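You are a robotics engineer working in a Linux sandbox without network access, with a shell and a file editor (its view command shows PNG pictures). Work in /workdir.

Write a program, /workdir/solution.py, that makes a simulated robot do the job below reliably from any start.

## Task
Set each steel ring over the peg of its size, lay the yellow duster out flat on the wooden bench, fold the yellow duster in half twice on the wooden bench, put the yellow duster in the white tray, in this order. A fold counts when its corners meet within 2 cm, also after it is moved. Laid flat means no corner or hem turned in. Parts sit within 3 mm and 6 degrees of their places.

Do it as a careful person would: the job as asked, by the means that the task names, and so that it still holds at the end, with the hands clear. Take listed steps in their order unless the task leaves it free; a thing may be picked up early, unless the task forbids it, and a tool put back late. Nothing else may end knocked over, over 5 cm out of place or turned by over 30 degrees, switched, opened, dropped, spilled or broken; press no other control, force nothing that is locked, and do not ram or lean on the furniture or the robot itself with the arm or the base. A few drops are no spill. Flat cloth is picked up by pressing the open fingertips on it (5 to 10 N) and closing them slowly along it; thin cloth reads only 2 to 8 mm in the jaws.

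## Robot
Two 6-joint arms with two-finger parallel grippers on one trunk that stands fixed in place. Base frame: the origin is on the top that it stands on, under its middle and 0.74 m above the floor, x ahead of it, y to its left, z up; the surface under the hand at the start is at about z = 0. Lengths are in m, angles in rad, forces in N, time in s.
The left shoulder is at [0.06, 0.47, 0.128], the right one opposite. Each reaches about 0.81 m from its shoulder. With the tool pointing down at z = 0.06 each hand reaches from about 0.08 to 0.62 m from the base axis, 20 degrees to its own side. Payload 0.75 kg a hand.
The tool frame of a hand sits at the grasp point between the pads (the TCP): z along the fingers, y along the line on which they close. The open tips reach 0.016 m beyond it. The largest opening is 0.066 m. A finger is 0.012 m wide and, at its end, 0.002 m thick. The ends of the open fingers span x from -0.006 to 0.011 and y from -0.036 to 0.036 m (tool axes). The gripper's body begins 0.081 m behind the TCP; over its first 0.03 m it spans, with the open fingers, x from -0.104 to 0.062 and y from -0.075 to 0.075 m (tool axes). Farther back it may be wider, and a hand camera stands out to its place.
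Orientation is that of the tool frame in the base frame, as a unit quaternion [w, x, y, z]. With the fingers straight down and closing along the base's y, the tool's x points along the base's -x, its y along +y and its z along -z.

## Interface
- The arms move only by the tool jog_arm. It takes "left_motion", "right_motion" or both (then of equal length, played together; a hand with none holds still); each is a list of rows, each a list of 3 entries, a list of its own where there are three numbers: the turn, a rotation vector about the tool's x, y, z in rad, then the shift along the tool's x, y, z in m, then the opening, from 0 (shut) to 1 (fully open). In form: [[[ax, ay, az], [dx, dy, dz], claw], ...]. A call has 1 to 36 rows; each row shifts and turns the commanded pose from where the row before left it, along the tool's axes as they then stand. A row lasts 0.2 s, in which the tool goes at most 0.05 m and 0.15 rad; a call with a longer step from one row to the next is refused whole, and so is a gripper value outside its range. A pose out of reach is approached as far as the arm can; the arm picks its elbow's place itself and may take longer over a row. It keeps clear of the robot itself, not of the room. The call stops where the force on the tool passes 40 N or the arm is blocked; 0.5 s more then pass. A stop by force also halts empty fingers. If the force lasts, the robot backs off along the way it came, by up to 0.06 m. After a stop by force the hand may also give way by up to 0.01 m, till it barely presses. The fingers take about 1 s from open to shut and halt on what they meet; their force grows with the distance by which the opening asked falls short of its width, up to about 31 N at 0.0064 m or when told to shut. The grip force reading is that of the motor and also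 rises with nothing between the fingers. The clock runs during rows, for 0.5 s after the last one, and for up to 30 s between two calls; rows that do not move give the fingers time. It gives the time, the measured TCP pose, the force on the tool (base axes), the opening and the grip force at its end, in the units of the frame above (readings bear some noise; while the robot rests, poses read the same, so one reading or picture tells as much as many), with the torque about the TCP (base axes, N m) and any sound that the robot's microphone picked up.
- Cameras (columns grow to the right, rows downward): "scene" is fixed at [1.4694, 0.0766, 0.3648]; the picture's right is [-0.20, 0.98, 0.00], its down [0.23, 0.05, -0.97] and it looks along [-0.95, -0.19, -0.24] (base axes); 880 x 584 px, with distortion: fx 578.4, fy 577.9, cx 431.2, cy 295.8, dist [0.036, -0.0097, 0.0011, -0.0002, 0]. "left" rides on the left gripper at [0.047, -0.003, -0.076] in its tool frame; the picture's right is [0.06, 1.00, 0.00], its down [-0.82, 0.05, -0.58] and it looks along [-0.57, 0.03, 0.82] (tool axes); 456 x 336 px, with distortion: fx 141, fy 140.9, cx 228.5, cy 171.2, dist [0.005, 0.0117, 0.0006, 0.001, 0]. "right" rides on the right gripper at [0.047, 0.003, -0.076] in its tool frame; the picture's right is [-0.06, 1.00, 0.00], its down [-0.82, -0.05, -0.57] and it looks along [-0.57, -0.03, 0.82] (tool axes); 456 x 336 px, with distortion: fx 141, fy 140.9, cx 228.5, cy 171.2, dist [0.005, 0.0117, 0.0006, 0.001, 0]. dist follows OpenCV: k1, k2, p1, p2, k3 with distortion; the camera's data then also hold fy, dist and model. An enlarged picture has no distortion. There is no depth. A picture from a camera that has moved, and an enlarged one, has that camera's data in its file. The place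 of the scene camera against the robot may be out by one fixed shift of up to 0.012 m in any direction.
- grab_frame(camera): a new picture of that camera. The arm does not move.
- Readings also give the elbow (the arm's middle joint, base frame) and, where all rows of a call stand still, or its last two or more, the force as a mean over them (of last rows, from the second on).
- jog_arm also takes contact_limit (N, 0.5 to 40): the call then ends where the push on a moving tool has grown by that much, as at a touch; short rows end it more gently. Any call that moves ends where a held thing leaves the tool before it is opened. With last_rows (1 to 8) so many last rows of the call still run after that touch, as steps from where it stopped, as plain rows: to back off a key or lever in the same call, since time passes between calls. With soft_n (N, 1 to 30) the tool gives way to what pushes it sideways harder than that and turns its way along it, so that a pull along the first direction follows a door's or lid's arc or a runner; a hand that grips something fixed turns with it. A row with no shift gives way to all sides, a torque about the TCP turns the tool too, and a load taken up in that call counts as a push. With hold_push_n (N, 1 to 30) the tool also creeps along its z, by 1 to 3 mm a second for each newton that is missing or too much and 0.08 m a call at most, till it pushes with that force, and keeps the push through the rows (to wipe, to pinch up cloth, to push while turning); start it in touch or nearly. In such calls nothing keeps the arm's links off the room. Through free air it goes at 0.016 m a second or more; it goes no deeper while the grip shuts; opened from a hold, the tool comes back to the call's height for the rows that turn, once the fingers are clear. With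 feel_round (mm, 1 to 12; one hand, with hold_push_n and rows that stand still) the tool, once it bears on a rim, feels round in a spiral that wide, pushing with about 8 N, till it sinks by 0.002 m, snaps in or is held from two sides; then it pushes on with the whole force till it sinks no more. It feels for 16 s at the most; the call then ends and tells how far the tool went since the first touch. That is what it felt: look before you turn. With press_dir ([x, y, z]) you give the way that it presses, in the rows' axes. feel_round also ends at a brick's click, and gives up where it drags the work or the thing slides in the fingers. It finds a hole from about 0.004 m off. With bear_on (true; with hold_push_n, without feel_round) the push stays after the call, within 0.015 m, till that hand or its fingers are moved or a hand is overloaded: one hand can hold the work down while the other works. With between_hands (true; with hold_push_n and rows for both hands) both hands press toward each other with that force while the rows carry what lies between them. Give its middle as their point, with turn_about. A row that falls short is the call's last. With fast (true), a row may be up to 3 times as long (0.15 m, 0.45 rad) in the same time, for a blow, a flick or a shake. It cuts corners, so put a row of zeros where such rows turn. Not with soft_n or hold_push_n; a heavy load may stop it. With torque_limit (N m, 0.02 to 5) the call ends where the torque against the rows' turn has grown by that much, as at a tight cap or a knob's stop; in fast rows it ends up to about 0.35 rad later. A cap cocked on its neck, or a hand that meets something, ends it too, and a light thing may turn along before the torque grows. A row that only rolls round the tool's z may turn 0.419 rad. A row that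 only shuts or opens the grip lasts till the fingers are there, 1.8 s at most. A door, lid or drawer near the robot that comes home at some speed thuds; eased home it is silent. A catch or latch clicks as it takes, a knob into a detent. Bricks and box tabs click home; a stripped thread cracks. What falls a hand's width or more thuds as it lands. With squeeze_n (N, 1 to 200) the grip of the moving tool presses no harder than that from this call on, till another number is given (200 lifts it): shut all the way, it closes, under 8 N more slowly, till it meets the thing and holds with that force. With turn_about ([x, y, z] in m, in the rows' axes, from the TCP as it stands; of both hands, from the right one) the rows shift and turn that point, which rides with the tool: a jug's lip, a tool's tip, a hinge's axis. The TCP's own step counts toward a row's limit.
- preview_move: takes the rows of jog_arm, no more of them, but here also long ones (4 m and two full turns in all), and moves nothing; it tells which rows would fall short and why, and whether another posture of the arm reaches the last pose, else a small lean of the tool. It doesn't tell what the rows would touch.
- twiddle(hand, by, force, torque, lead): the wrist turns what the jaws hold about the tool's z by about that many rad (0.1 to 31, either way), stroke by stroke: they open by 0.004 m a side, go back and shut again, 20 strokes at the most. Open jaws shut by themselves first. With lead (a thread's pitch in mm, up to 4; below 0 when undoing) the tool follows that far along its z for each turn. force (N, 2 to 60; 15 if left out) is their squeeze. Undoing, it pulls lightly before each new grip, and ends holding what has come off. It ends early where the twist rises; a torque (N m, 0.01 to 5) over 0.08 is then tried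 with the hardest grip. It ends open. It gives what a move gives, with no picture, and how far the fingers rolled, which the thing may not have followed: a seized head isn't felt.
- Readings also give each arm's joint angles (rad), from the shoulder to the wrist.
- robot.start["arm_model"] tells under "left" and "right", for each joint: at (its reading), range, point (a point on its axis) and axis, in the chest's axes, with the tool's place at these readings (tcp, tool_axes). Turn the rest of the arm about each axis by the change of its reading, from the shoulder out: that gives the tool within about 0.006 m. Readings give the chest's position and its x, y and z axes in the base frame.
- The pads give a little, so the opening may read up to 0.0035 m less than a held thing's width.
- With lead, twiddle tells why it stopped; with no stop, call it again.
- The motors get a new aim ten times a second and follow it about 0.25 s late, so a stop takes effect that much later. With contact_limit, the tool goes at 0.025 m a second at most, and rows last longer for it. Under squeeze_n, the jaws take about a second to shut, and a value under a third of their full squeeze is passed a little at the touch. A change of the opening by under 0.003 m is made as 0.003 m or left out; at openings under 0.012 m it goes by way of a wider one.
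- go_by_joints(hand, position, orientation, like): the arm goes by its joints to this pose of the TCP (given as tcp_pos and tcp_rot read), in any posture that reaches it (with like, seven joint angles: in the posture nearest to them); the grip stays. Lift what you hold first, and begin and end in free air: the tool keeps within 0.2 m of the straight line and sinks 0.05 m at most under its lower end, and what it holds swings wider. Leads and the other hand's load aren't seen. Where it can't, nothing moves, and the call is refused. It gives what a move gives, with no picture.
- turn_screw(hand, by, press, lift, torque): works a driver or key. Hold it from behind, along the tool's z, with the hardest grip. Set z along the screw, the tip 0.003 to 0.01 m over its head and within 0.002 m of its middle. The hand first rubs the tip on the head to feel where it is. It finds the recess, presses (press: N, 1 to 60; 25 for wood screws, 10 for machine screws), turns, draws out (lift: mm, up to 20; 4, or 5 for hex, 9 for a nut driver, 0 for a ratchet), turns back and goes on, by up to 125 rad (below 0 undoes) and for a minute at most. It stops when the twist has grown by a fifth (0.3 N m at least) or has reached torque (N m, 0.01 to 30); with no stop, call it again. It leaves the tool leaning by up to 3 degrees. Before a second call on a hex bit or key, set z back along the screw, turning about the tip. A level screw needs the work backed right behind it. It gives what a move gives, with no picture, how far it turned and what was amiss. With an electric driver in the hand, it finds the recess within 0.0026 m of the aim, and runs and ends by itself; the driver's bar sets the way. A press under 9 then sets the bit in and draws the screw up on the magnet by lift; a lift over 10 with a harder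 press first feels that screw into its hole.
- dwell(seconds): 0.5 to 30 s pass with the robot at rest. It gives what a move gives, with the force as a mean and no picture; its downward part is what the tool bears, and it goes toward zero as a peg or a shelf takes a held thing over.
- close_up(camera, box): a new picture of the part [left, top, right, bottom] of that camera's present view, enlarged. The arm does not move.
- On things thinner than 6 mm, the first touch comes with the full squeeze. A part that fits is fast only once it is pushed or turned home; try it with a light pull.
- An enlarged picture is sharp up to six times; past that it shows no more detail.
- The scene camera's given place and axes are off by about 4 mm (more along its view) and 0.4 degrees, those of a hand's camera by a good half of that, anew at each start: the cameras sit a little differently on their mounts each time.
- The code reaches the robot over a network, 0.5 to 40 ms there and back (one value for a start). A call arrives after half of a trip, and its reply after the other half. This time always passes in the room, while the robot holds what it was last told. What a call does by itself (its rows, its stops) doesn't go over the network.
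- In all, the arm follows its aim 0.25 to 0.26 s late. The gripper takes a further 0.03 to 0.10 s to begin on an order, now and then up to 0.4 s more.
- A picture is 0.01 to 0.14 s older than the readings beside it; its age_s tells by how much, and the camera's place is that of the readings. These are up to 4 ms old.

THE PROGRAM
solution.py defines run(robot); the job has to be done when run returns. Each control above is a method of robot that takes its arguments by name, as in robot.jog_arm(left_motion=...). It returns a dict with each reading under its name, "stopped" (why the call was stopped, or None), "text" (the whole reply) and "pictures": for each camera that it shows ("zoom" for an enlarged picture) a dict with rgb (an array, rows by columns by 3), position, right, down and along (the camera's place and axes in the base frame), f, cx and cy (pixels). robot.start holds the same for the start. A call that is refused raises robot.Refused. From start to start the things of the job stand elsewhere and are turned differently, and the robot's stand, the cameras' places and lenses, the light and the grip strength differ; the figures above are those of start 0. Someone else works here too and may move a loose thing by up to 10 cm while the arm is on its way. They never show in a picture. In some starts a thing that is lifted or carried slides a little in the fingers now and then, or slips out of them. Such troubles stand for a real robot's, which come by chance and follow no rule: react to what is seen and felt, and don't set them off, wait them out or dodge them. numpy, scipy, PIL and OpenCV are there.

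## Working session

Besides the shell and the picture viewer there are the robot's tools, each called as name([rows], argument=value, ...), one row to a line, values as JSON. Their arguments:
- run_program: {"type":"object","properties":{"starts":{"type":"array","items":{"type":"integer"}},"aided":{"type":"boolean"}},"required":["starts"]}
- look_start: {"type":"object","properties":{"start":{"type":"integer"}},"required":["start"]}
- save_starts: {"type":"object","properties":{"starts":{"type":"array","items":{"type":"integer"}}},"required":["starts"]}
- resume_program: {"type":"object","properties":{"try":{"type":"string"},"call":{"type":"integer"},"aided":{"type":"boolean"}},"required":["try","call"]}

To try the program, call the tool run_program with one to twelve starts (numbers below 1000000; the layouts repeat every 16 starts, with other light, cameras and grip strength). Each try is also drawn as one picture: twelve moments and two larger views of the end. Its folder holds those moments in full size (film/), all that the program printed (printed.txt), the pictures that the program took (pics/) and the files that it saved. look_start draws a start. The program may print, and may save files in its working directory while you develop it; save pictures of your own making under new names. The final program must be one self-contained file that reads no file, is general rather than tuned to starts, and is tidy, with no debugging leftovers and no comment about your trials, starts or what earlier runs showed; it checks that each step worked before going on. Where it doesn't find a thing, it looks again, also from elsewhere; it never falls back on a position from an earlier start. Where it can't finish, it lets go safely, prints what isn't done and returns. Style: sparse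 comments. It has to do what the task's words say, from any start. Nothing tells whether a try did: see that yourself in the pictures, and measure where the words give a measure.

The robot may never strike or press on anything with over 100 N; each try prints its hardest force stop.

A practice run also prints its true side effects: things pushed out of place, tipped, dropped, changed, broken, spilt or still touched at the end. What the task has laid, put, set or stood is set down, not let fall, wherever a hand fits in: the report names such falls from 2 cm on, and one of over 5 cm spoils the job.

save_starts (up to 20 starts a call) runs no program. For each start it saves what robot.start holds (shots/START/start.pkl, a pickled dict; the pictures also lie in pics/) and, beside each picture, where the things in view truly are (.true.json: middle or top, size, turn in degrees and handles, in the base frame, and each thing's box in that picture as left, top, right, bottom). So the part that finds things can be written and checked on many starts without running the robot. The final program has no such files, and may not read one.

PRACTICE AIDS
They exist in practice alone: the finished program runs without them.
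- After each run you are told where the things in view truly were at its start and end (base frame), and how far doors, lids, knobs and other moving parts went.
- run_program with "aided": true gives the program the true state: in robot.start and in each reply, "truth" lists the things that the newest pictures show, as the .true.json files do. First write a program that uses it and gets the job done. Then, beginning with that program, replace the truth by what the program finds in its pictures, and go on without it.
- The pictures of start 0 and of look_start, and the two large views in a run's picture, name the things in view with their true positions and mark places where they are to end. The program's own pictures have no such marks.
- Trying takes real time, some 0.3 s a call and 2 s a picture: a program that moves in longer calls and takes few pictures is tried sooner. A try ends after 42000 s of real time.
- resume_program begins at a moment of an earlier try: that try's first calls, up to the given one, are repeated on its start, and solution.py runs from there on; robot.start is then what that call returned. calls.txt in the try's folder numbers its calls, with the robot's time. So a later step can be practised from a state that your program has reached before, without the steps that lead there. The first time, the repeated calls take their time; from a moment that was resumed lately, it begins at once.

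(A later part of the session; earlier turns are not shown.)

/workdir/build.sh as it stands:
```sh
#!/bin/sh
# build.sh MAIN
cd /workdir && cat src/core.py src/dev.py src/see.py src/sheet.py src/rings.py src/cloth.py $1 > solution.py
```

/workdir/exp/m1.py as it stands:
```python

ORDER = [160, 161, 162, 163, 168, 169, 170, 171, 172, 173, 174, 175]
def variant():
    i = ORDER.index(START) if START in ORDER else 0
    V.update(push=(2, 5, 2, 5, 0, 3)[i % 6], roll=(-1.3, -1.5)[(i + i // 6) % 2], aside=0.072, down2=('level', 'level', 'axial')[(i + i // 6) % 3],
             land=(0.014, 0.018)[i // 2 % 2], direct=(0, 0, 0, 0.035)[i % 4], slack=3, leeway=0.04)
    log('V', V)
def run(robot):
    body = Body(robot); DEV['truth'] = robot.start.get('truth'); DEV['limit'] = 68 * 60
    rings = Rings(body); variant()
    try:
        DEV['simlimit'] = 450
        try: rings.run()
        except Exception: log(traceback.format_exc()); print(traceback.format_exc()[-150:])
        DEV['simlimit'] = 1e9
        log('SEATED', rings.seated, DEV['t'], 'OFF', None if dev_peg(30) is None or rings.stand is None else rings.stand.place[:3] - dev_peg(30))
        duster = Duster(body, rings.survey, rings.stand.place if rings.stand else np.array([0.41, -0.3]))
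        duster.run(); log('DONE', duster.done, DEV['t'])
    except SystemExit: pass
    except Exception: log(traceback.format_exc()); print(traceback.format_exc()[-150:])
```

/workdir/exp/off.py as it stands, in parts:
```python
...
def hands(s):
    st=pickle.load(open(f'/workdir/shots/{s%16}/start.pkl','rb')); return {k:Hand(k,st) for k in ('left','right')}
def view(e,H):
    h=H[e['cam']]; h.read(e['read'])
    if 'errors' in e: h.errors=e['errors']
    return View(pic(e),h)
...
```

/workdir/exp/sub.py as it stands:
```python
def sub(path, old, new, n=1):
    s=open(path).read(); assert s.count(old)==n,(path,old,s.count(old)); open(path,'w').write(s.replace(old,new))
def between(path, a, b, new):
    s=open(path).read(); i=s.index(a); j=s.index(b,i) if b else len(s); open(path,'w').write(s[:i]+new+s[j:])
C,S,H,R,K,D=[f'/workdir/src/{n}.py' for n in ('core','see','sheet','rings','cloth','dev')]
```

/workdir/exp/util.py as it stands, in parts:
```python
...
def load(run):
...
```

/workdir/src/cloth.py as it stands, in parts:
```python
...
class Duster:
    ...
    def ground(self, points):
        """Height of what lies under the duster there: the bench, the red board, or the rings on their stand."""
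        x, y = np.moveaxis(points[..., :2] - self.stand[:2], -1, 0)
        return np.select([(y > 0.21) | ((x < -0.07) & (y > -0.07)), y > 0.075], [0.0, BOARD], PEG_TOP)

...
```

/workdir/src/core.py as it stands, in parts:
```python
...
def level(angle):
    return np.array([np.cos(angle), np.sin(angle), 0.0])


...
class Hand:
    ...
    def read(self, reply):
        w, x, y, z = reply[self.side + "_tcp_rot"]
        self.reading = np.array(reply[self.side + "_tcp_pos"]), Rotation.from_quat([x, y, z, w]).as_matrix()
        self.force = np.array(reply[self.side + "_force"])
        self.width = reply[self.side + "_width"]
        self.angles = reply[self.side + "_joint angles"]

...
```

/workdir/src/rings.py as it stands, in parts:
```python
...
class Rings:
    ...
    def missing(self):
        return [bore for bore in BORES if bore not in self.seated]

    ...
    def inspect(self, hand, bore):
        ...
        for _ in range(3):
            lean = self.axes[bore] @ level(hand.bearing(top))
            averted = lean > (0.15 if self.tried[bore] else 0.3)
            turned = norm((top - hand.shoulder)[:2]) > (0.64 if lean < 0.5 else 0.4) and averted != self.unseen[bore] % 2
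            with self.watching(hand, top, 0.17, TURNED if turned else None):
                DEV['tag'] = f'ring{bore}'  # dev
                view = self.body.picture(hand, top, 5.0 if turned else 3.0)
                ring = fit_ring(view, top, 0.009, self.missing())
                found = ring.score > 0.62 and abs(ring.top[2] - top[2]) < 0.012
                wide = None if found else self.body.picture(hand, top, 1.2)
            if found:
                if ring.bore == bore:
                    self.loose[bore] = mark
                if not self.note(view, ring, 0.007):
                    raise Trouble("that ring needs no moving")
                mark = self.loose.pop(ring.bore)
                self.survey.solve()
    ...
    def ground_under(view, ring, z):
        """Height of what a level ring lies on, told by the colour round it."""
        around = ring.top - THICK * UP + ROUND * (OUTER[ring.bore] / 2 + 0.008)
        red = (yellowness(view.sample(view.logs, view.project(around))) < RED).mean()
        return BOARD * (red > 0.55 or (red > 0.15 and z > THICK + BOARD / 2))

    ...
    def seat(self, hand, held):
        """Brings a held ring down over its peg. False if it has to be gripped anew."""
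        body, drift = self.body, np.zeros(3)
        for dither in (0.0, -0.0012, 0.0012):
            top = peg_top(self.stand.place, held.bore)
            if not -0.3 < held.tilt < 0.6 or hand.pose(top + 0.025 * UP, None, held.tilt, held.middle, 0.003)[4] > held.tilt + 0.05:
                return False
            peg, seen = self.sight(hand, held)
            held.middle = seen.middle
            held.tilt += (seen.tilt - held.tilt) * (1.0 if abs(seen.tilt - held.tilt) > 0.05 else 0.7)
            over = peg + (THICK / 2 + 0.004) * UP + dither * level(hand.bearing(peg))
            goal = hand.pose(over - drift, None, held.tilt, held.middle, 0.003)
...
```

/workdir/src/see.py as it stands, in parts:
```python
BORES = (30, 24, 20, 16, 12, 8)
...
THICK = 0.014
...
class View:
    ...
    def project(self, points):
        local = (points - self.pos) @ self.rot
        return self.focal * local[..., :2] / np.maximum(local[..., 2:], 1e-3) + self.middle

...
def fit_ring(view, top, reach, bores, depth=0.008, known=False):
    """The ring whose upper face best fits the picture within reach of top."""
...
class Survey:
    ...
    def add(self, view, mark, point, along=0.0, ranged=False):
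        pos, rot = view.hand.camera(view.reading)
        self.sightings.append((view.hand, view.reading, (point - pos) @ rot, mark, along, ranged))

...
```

View /tmp/a.png

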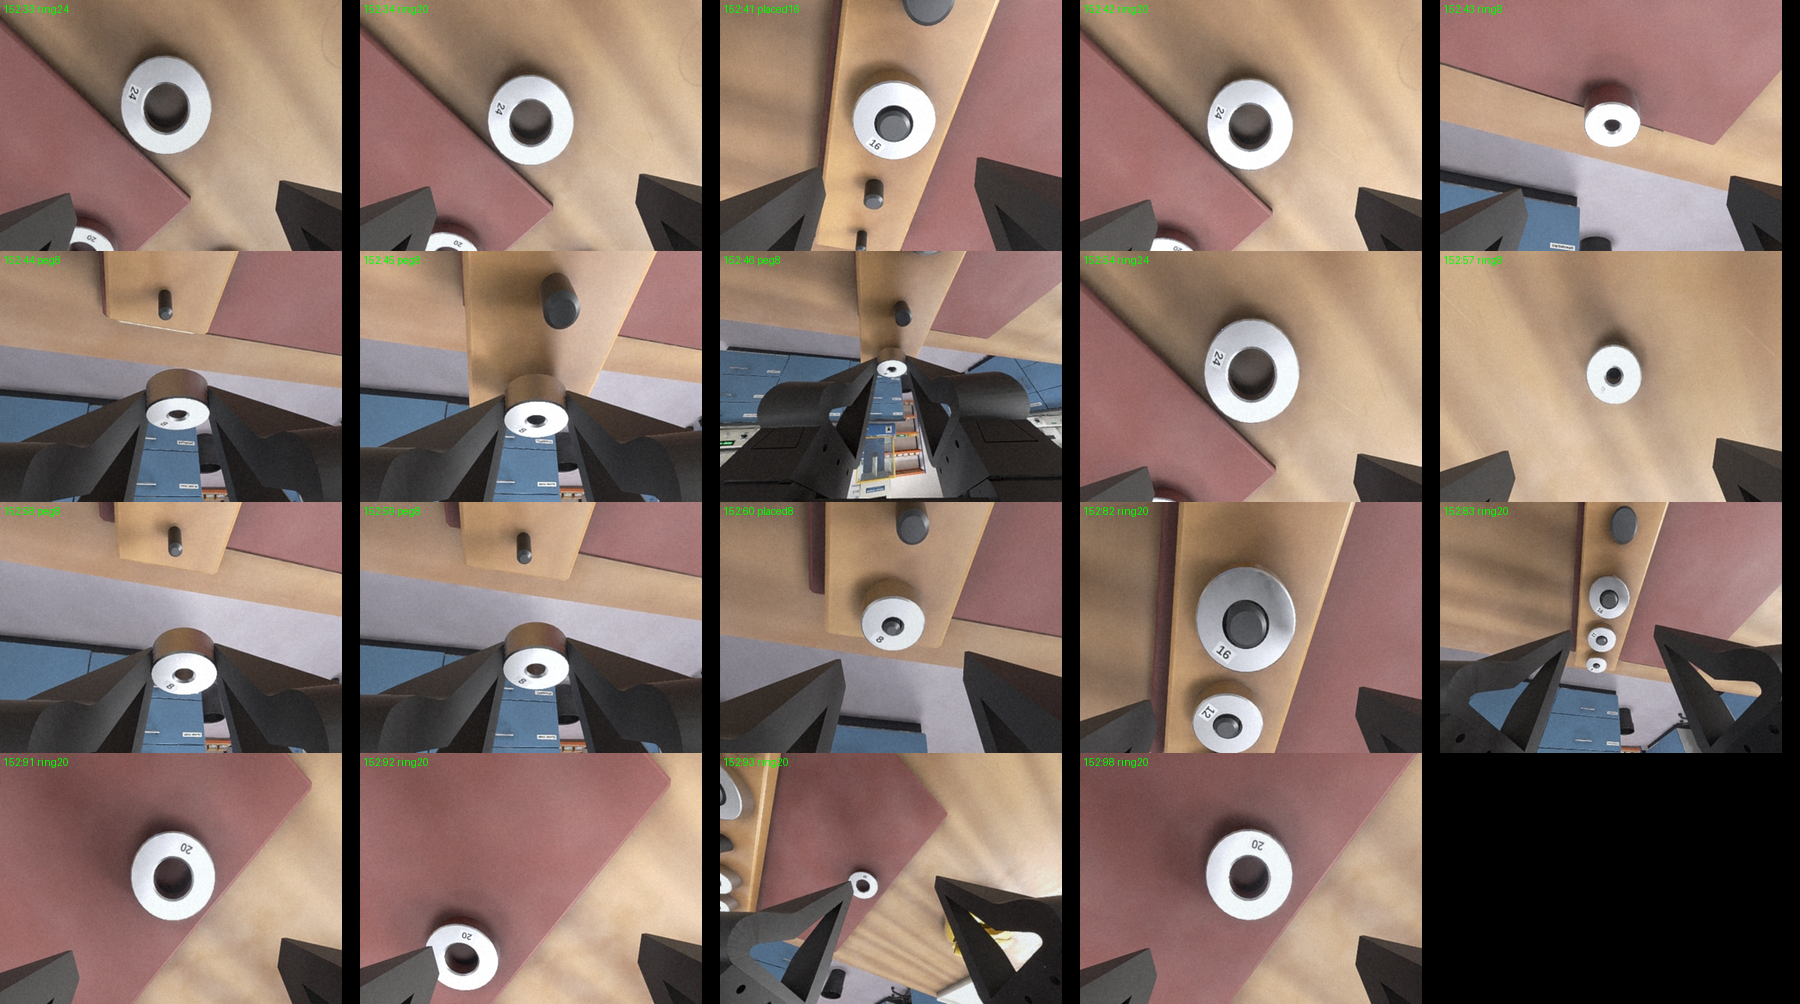

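```bash
cd /workdir; cat > /tmp/q.py <<'E'
import re,glob,numpy as np
n=0
for run in sorted(glob.glob('runs/02[5-9]_start*/')):
    L=open(run+'log.txt').read().split('\n'); ev=[]; cur=None
    for l in L:
        if l.startswith('OVER'): cur=dict(o=l,s=[],nxt=None); ev.append(cur)
        elif cur and l.startswith('   sunk'): cur['s'].append(round(-float(l.replace('[',' ').split()[3]),1))
        elif cur and cur['nxt'] is None and l.startswith(('   peg ','PLACED','GRASP','TROUBLE')): cur['nxt']=l
        if l.startswith('SEATED'): break
    for e in ev:
        n+=1
        if e['s'] and not (e['nxt'] or '').startswith('PLACED') and e['s'][-1]>5.5: print(run[5:-1],e['o'],e['s'],(e['nxt'] or '')[:60])
print(n)
E
python3 /tmp/q.py
```

```text
025_start82 OVER 16 [ 1.7  0.  14. ] 0 [4.9, 6.6, 7.0]    peg [-0.1734 -0.1916  0.    ] 0.83
025_start82 OVER 8 [ 1.7 -1.  10. ] 1 [6.4, 6.8]    peg [ 0.1791 -0.2022  0.    ] 0.79
025_start85 OVER 16 [ 1.7  1.  12. ] 1 [2.0, 4.8, 8.3, 9.1]    peg [-0.0155 -0.9065  0.    ] 0.84
025_start85 OVER 16 [ 1.7  0.  11. ] 1 [6.0, 6.4]    peg [-0.8679 -1.9659  0.    ] 0.66
025_start85 OVER 16 [ 2.7 -1.  11. ] 1 [6.6, 6.8] GRASP right 16 [ 0.2578 -0.0415  0.0069] tilt 0 swing 0 tool
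025_start85 OVER 20 [ 1.3  0.  11. ] 0 [5.9, 7.0]    peg [-0.0841 -1.5993  0.    ] 0.71
025_start86 OVER 24 [ 1.9  1.  11. ] 16 [7.9, 10.6, 11.3]    peg [-1.1881 -0.9405  0.    ] 0.87
025_start86 OVER 24 [-1.1  0.  10. ] 15 [8.1, 11.4, 11.6]    peg [-0.6275 -1.6315  0.    ] 0.85
025_start86 OVER 24 [ 0.9  0.  10. ] 15 [7.0, 9.9, 11.8] GRASP right 24 [ 0.26   -0.0399  0.007 ] tilt 0 swing 0 tool
025_start87 OVER 16 [ 0.7  1.  11. ] 0 [5.2, 8.3, 9.5, 12.1]    peg [-0.1523  2.7442  0.    ] 0.84
025_start88 OVER 16 [ 1.7  0.  12. ] 0 [5.8, 6.1]    peg [0.2391 0.0485 0.    ] 0.8
025_start89 OVER 20 [-54.7   0.   11. ] 1 [5.9, 6.1]    peg [1.3756 0.9028 0.    ] 0.66
025_start89 OVER 20 [-54.7  -1.   10. ] 0 [5.8, 6.8]    peg [-0.0587 -0.0272  0.    ] 0.82
025_start89 OVER 20 [-54.7  -1.   12. ] 1 [6.3, 7.3, 7.4]    peg [-0.7355  0.299   0.    ] 0.55
025_start89 OVER 20 [-55.7   1.   13. ] 1 [6.2, 6.1]    peg [-0.2288  0.4977  0.    ] 0.57
025_start89 OVER 20 [-52.7   0.   14. ] 1 [7.0, 7.3] GRASP right 20 [ 0.2559 -0.0398  0.0069] tilt 0 swing 0 tool
025_start89 OVER 20 [-54.7   0.   12. ] 1 [6.2, 6.9]    peg [-0.2977  0.5194  0.    ] 0.64
025_start89 OVER 20 [-55.7   0.   12. ] 4 [4.6, 6.1, 6.6]    peg [-0.8549 -0.4061  0.    ] 0.81
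025_start89 OVER 20 [-54.7   0.   11. ] 1 [7.0, 7.1] GRASP right 20 [ 0.2552 -0.0417  0.0069] tilt 0 swing 0 tool
025_start89 OVER 20 [-54.7   0.   13. ] 1 [5.8, 6.3]    peg [0.5289 0.5152 0.    ] 0.68
025_start89 OVER 20 [-53.7   1.   10. ] 0 [5.4, 6.0] GRASP right 20 [ 0.2528 -0.0419  0.007 ] tilt 0 swing 0 tool
025_start89 OVER 20 [-54.7   1.   11. ] 1 [6.3, 6.4]    peg [-0.5479  0.1164  0.    ] 0.59
025_start89 OVER 20 [-54.7   1.   11. ] 0 [5.1, 6.2] GRASP right 20 [ 0.2562 -0.0404  0.007 ] tilt 0 swing 0 tool
025_start89 OVER 20 [-53.7   2.   12. ] 0 [5.2, 5.8]    peg [0.4758 0.596  0.    ] 0.65
025_start89 OVER 20 [-54.7   0.   12. ] 1 [5.7, 5.9]    peg [-0.4095  0.3941  0.    ] 0.68
025_start89 OVER 20 [-52.7   1.   12. ] 1 [4.2, 4.9, 5.9] GRASP right 20 [ 0.2553 -0.0431  0.007 ] tilt 0 swing 0 tool
025_start89 OVER 20 [-53.7   0.   11. ] 1 [5.8, 5.9]    peg [0.4334 0.287  0.    ] 0.68
025_start89 OVER 20 [-54.7  -1.   11. ] 1 [5.9, 6.0]    peg [0.371  0.3883 0.    ] 0.66
025_start89 OVER 20 [-54.7   0.   11. ] 1 [5.8, 5.8]    peg [0.3679 0.8767 0.    ] 0.58
025_start89 OVER 20 [-51.7   1.   11. ] 1 [4.7, 6.1] 
025_start93 OVER 8 [-0.3  0.  17. ] 1 [-0.0, 5.7, 6.2, 6.5]    peg [0.3271 0.4293 0.    ] 0.79
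025_start93 OVER 12 [ 1.2  2.  11. ] 0 [5.9, 6.4, 7.0]    peg [-0.2953  0.0229  0.    ] 0.79
026_start100 OVER 8 [ 0.7  0.  17. ] 0 [0.8, 7.3, 7.5, 7.6, 7.8]    peg [0.6067 0.3636 0.    ] 0.8
026_start101 OVER 8 [ 0.7  2.  15. ] 1 [3.9, 4.8, 6.3, 6.5]    peg [-1.8755  0.135   0.    ] 0.8
026_start102 OVER 8 [-0.3  2.  13. ] 0 [2.9, 5.9, 6.2]    peg [-0.5366 -0.1339  0.    ] 0.79
026_start105 OVER 20 [ 2.3  1.  11. ] 0 [5.8, 10.7, 11.0]    peg [-0.7731 -2.7215  0.    ] 0.74
026_start105 OVER 8 [ 1.7  0.  11. ] 1 [5.2, 6.5, 11.9, 12.8, 13.0]    peg [-0.0995 -0.6943  0.    ] 0.8
026_start96 OVER 8 [ 1.7  1.  10. ] 0 [6.7, 6.8]    peg [-0.7226  0.2348  0.    ] 0.83
026_start96 OVER 30 [ 2.  2. 12.] 0 [7.2, 12.6, 12.9]    peg [ 0.0597 -0.1521  0.    ] 0.67
026_start98 OVER 24 [ 2.9  2.  11. ] 0 [5.9, 10.0, 10.8]    peg [-0.83    0.4008  0.    ] 0.88
027_start112 OVER 8 [ 1.7 -1.  11. ] 1 [6.8, 7.1]    peg [-1.204  -1.2332  0.    ] 0.81
027_start113 OVER 30 [ 2.  0. 11.] 0 [5.8, 12.4, 13.2]    peg [-1.5064 -1.1788  0.    ] 0.53
027_start113 OVER 8 [ 2.7 -1.  17. ] 1 [2.6, 5.2, 5.6, 5.6, 5.7]    peg [-0.5608  0.2411  0.    ] 0.82
027_start114 OVER 8 [-0.3 -2.  19. ] 0 [-5.9, 1.6, 5.8, 6.0, 6.1]    peg [-0.0406  0.6391  0.    ] 0.82
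027_start114 OVER 8 [-1.3  0.  12. ] 0 [5.0, 4.8, 5.4, 5.4, 5.6]    peg [0.8832 0.7868 0.    ] 0.82
027_start114 OVER 12 [ 2.2  1.  16. ] 1 [3.4, 5.8, 6.3, 6.3]    peg [0.6385 0.2651 0.    ] 0.73
027_start114 OVER 20 [ 2.3 -1.  11. ] 0 [6.2, 6.7]    peg [-0.6684 -0.2507  0.    ] 0.82
027_start115 OVER 20 [ 2.3  1.  11. ] 0 [5.6, 12.2, 12.7]    peg [-0.7702 -0.1594  0.    ] 0.89
027_start115 OVER 30 [ 1.  2. 12.] 0 [6.4, 11.9, 12.2]    peg [-0.9499 -0.2351  0.    ] 0.78
027_start117 OVER 8 [ 2.7 -1.  11. ] 7 [5.5, 6.3]    peg [-0.6541 -1.8626  0.    ] 0.81
027_start117 OVER 8 [ 1.7 -2.  11. ] 1 [6.0, 6.1, 6.5]    peg [-0.5576 -1.8981  0.    ] 0.79
027_start117 OVER 20 [2.3 0.  9. ] 0 [5.2, 6.3]    peg [ 0.2362 -0.4162  0.    ] 0.88
027_start117 OVER 16 [ 3.7 -1.  14. ] 1 [4.1, 6.2]    peg [ 0.2022 -0.4831  0.    ] 0.83
027_start118 OVER 24 [ 0.9  2.  11. ] 3 [6.6, 7.6]    peg [-1.1575 -0.184   0.    ] 0.87
027_start118 OVER 8 [ 2.7  0.  17. ] 1 [1.6, 7.2, 7.4]    peg [-0.7573  0.2576  0.    ] 0.8
027_start120 OVER 16 [1.7 1.  9. ] 1 [6.1, 6.8]    peg [-1.0555 -0.0192  0.    ] 0.83
027_start120 OVER 8 [ 1.7 -1.  10. ] 0 [5.5, 6.2]    peg [-0.3267 -1.4417  0.    ] 0.81
027_start121 OVER 16 [ 2.7  0.  15. ] 1 [0.8, 7.7, 7.8, 8.0]    peg [-0.2367 -0.4052  0.    ] 0.65
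027_start121 OVER 12 [ 2.2  0.  13. ] 1 [1.9, 4.8, 9.6, 10.6, 10.8]    peg [-0.1304 -1.2431  0.    ] 0.72
027_start121 OVER 12 [ 3.2 -1.   8. ] 1 [5.7, 5.8, 6.0]    peg [ 0.534  -0.4952  0.    ] 0.72
027_start123 OVER 8 [ 1.7  1.  10. ] 1 [5.6, 5.8]    peg [-0.4285 -0.7176  0.    ] 0.78
027_start126 OVER 24 [ 0.9  3.  11. ] 2 [6.1, 7.6, 11.3]    peg [-0.7046 -0.4065  0.    ] 0.83
027_start126 OVER 12 [ 4.2  1.  14. ] 0 [5.3, 5.7]    peg [-0.6031  0.1142  0.    ] 0.75
028_start128 OVER 12 [-0.8  0.  13. ] 3 [3.2, 6.3, 6.4, 7.4, 11.7]    peg [-0.1599  0.1204  0.    ] 0.75
028_start128 OVER 12 [ 1.2  0.  10. ] 0 [6.0, 6.5]    peg [-0.5875 -0.0439  0.    ] 0.74
028_start129 OVER 30 [ 1.  1. 10.] 0 [6.1, 9.4]    peg [-0.8744 -0.6867  0.    ] 0.58
028_start130 OVER 24 [ 0.9  1.  11. ] 0 [5.8, 11.0, 11.2]    peg [-1.067  -0.3464  0.    ] 0.89
028_start130 OVER 8 [ 0.7  0.  14. ] 1 [4.0, 4.6, 6.8]    peg [0.0228 0.1763 0.    ] 0.8
028_start130 OVER 12 [ 2.2  0.  20. ] 1 [0.5, 5.6, 7.1, 7.2]    peg [-0.1261  0.0524  0.    ] 0.73
028_start131 OVER 8 [ 1.7 -1.  16. ] 1 [4.7, 6.5, 7.1]    peg [-1.1145 -0.1012  0.    ] 0.81
028_start132 OVER 12 [ 1.2  0.  11. ] 0 [7.9, 8.3]    peg [-0.6645 -0.0219  0.    ] 0.7
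028_start133 OVER 8 [ 1.7  0.  15. ] 0 [0.2, 5.6, 5.7, 5.8, 5.9]    peg [0.1744 0.3992 0.    ] 0.83
028_start134 OVER 12 [ 2.2  0.  16. ] 0 [3.8, 5.8, 6.9]    peg [-0.3385 -0.02    0.    ] 0.72
028_start137 OVER 12 [ 1.2  1.  11. ] 0 [5.7, 7.4, 7.4] TROUBLE the 12 mm ring slipped out
028_start140 OVER 20 [ 1.3  0.  10. ] 0 [6.7, 8.0]    peg [-1.3244 -0.102   0.    ] 0.67
028_start141 OVER 24 [ 1.9  1.  10. ] 1 [6.1, 12.1, 12.7]    peg [-0.7096 -0.4164  0.    ] 0.9
028_start141 OVER 20 [ 2.3  0.  11. ] 1 [6.1, 7.3]    peg [-0.0517 -0.2091  0.    ] 0.82
029_start144 OVER 8 [ 2.7  2.  19. ] 0 [4.2, 5.8, 5.8, 5.9]    peg [0.4494 0.0144 0.    ] 0.83
029_start144 OVER 20 [ 1.3  0.  13. ] 1 [7.0, 8.1, 12.9, 13.1]    peg [-1.8571  0.256   0.    ] 0.9
029_start145 OVER 12 [ 2.2  0.  21. ] 180 [-3.9, 4.2, 6.5, 8.0, 13.0]    peg [-0.1706  0.0531  0.    ] 0.67
029_start147 OVER 8 [ 1.7  1.  15. ] 1 [4.1, 6.5, 6.6, 7.7]    peg [-0.6933  0.2788  0.    ] 0.8
029_start152 OVER 16 [ 1.7  0.  11. ] 0 [6.3, 7.0]    peg [0.2929 0.006  0.    ] 0.8
029_start152 OVER 8 [ 1.7 -1.  11. ] 0 [6.8, 7.3, 8.3]    peg [-1.7863  4.3388  0.    ] 0.08
029_start152 OVER 12 [ 1.2  4.  12. ] 1 [3.4, 8.6, 8.9, 9.1]    peg [0.1797 1.737  0.    ] 0.76
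029_start153 OVER 12 [ 1.2  1.  13. ] 0 [5.4, 6.4, 7.5, 11.8, 11.9]    peg [-0.4619 -3.0669  0.    ] 0.77
029_start153 OVER 8 [ 3.7 -3.  18. ] 0 [1.0, 4.6, 9.5, 10.8, 11.1]    peg [ 0.0962 -2.9822  0.    ] 0.81
029_start153 OVER 8 [-0.3 -2.   7. ] 0 [4.2, 6.3, 6.6, 6.7]    peg [ 0.0302 -1.3083  0.    ] 0.81
029_start153 OVER 8 [-0.3 -3.  16. ] 0 [1.1, 5.9, 6.1]    peg [-0.4623 -1.5997  0.    ] 0.8
029_start153 OVER 8 [ 0.7 -2.  11. ] 0 [5.9, 6.1]    peg [ 0.4768 -2.1383  0.    ] 0.8
029_start156 OVER 16 [ 2.7  0.  10. ] 0 [6.3, 6.5]    peg [-0.8218 -0.362   0.    ] 0.84
029_start156 OVER 12 [ 2.2  0.  19. ] 0 [-1.0, 5.6, 6.1]    peg [-1.1745 -0.1263  0.    ] 0.75
029_start158 OVER 8 [ 1.7  0.  18. ] 1 [2.2, 6.4, 6.5]    peg [-0.5408 -0.0623  0.    ] 0.8
029_start158 OVER 12 [12.2  4.  12. ] 1 [5.1, 5.5, 6.2]    peg [-4.6453 -2.378   0.    ] 0.07
486
```

```bash
cd /workdir; cat > /tmp/q.py <<'E'
import re,glob,numpy as np
rows=[]
for run in sorted(glob.glob('runs/02[6-9]_start*/')):
    L=open(run+'log.txt').read().split('\n'); ev=[]; cur=None; fin={}
    for l in L:
        if l.startswith('OVER'): t=l.replace('[',' ').replace(']',' ').split(); cur=dict(b=int(t[1]),x=float(t[2]),y=float(t[3]),nxt=None); ev.append(cur)
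        elif cur and cur['nxt'] is None and l.startswith(('   peg ','PLACED','GRASP','TROUBLE')): cur['nxt']=l
        if l.startswith('PLACED') and 'true' in l: t=l.split('true')[1].replace('[',' ').replace(']',' ').split(); fin[int(l.split()[1])]=(float(t[0]),float(t[1]))
        if l.startswith('SEATED'): break
    seen=set()
    for e in ev:
        if e['b'] in fin and e['b'] not in seen and abs(e['x'])<6:
            seen.add(e['b']); rows.append((e['b'],e['x'],e['y'],fin[e['b']][0],fin[e['b']][1],(e['nxt'] or '').startswith('PLACED')))
A=np.array(rows,float)
for b in (30,24,20,16,12,8):
    a=A[A[:,0]==b]; print(b,len(a),'ok',a[:,5].mean().round(2),'over',a[:,1:3].mean(0).round(2),a[:,1:3].std(0).round(2),'final',a[:,3:5].mean(0).round(2),'fail over',a[a[:,5]==0,1:3].mean(0).round(2))
E
python3 /tmp/q.py
```

```text
30 48 ok 0.9 over [0.79 0.5 ] [0.89 0.98] final [0.9  0.38] fail over [1.  1.6]
24 48 ok 0.88 over [1.07 0.65] [0.92 1.11] final [0.86 0.31] fail over [0.9  2.17]
20 48 ok 0.85 over [1.11 0.48] [0.7  0.74] final [0.76 0.42] fail over [2.01 0.14]
16 48 ok 0.88 over [1.28 0.27] [0.79 0.64] final [0.78 0.25] fail over [2.2  0.17]
12 47 ok 0.74 over [ 0.92 -0.04] [1.44 1.01] final [0.6  0.15] fail over [2.12 0.67]
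8 47 ok 0.51 over [ 1.19 -0.04] [1.01 1.13] final [0.68 0.19] fail over [ 1.61 -0.22]
```

```bash
cd /workdir; cat > /tmp/e.py <<'E'
exec(open('/workdir/exp/sub.py').read())
sub(R,'(0.0, -0.0012, 0.0012)','(-0.0004, -0.0015, 0.0008)')
sub(R,'''                found = ring.score > 0.62 and abs''','''                rest = THICK + self.ground_under(view, ring, ring.top[2])
                if ring.tilt < 0.1 and ring.top[2] > rest + 0.011 and abs((ring.top - self.stand.place[:3]) @ level(self.stand.place[3] + np.pi / 2)) > 0.05:
                    # A level ring beside the stand cannot float: it is a larger one, lower down.
                    top = view.ground(view.project(ring.top), rest)
                    ring = fit_ring(view, top, 0.005, self.missing())
                found = ring.score > 0.62 and abs''')
E
python3 /tmp/e.py; cat > /tmp/t.py <<'E'
exec(open('/workdir/exp/off.py').read())
L=load('029_start152'); Hs=hands(152)
for e in L:
    if e['n'] in (33,34,42):
        v=view(e,Hs); top=v.ground(v.project(np.array([0.3335,-0.1544,0.0364])),.014); r=fit_ring(v,top,.005,BORES); print(r.bore,r.top,r.score,r.tilt)
E
python3 /tmp/t.py; sh build.sh exp/m1.py; python3 exp/mock.py 161
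```

```text
24 [ 0.3364 -0.1508  0.0163] 0.9196484914352223 0.04150772135789231
24 [ 0.3368 -0.1508  0.0163] 0.9172112648168932 0.048007789489157605
24 [ 0.3374 -0.1508  0.0145] 0.9146980894810733 0.007852691859941694
161 time 442 calls 409 pics 138 cpu 19 rings 6 cloth state 7
```

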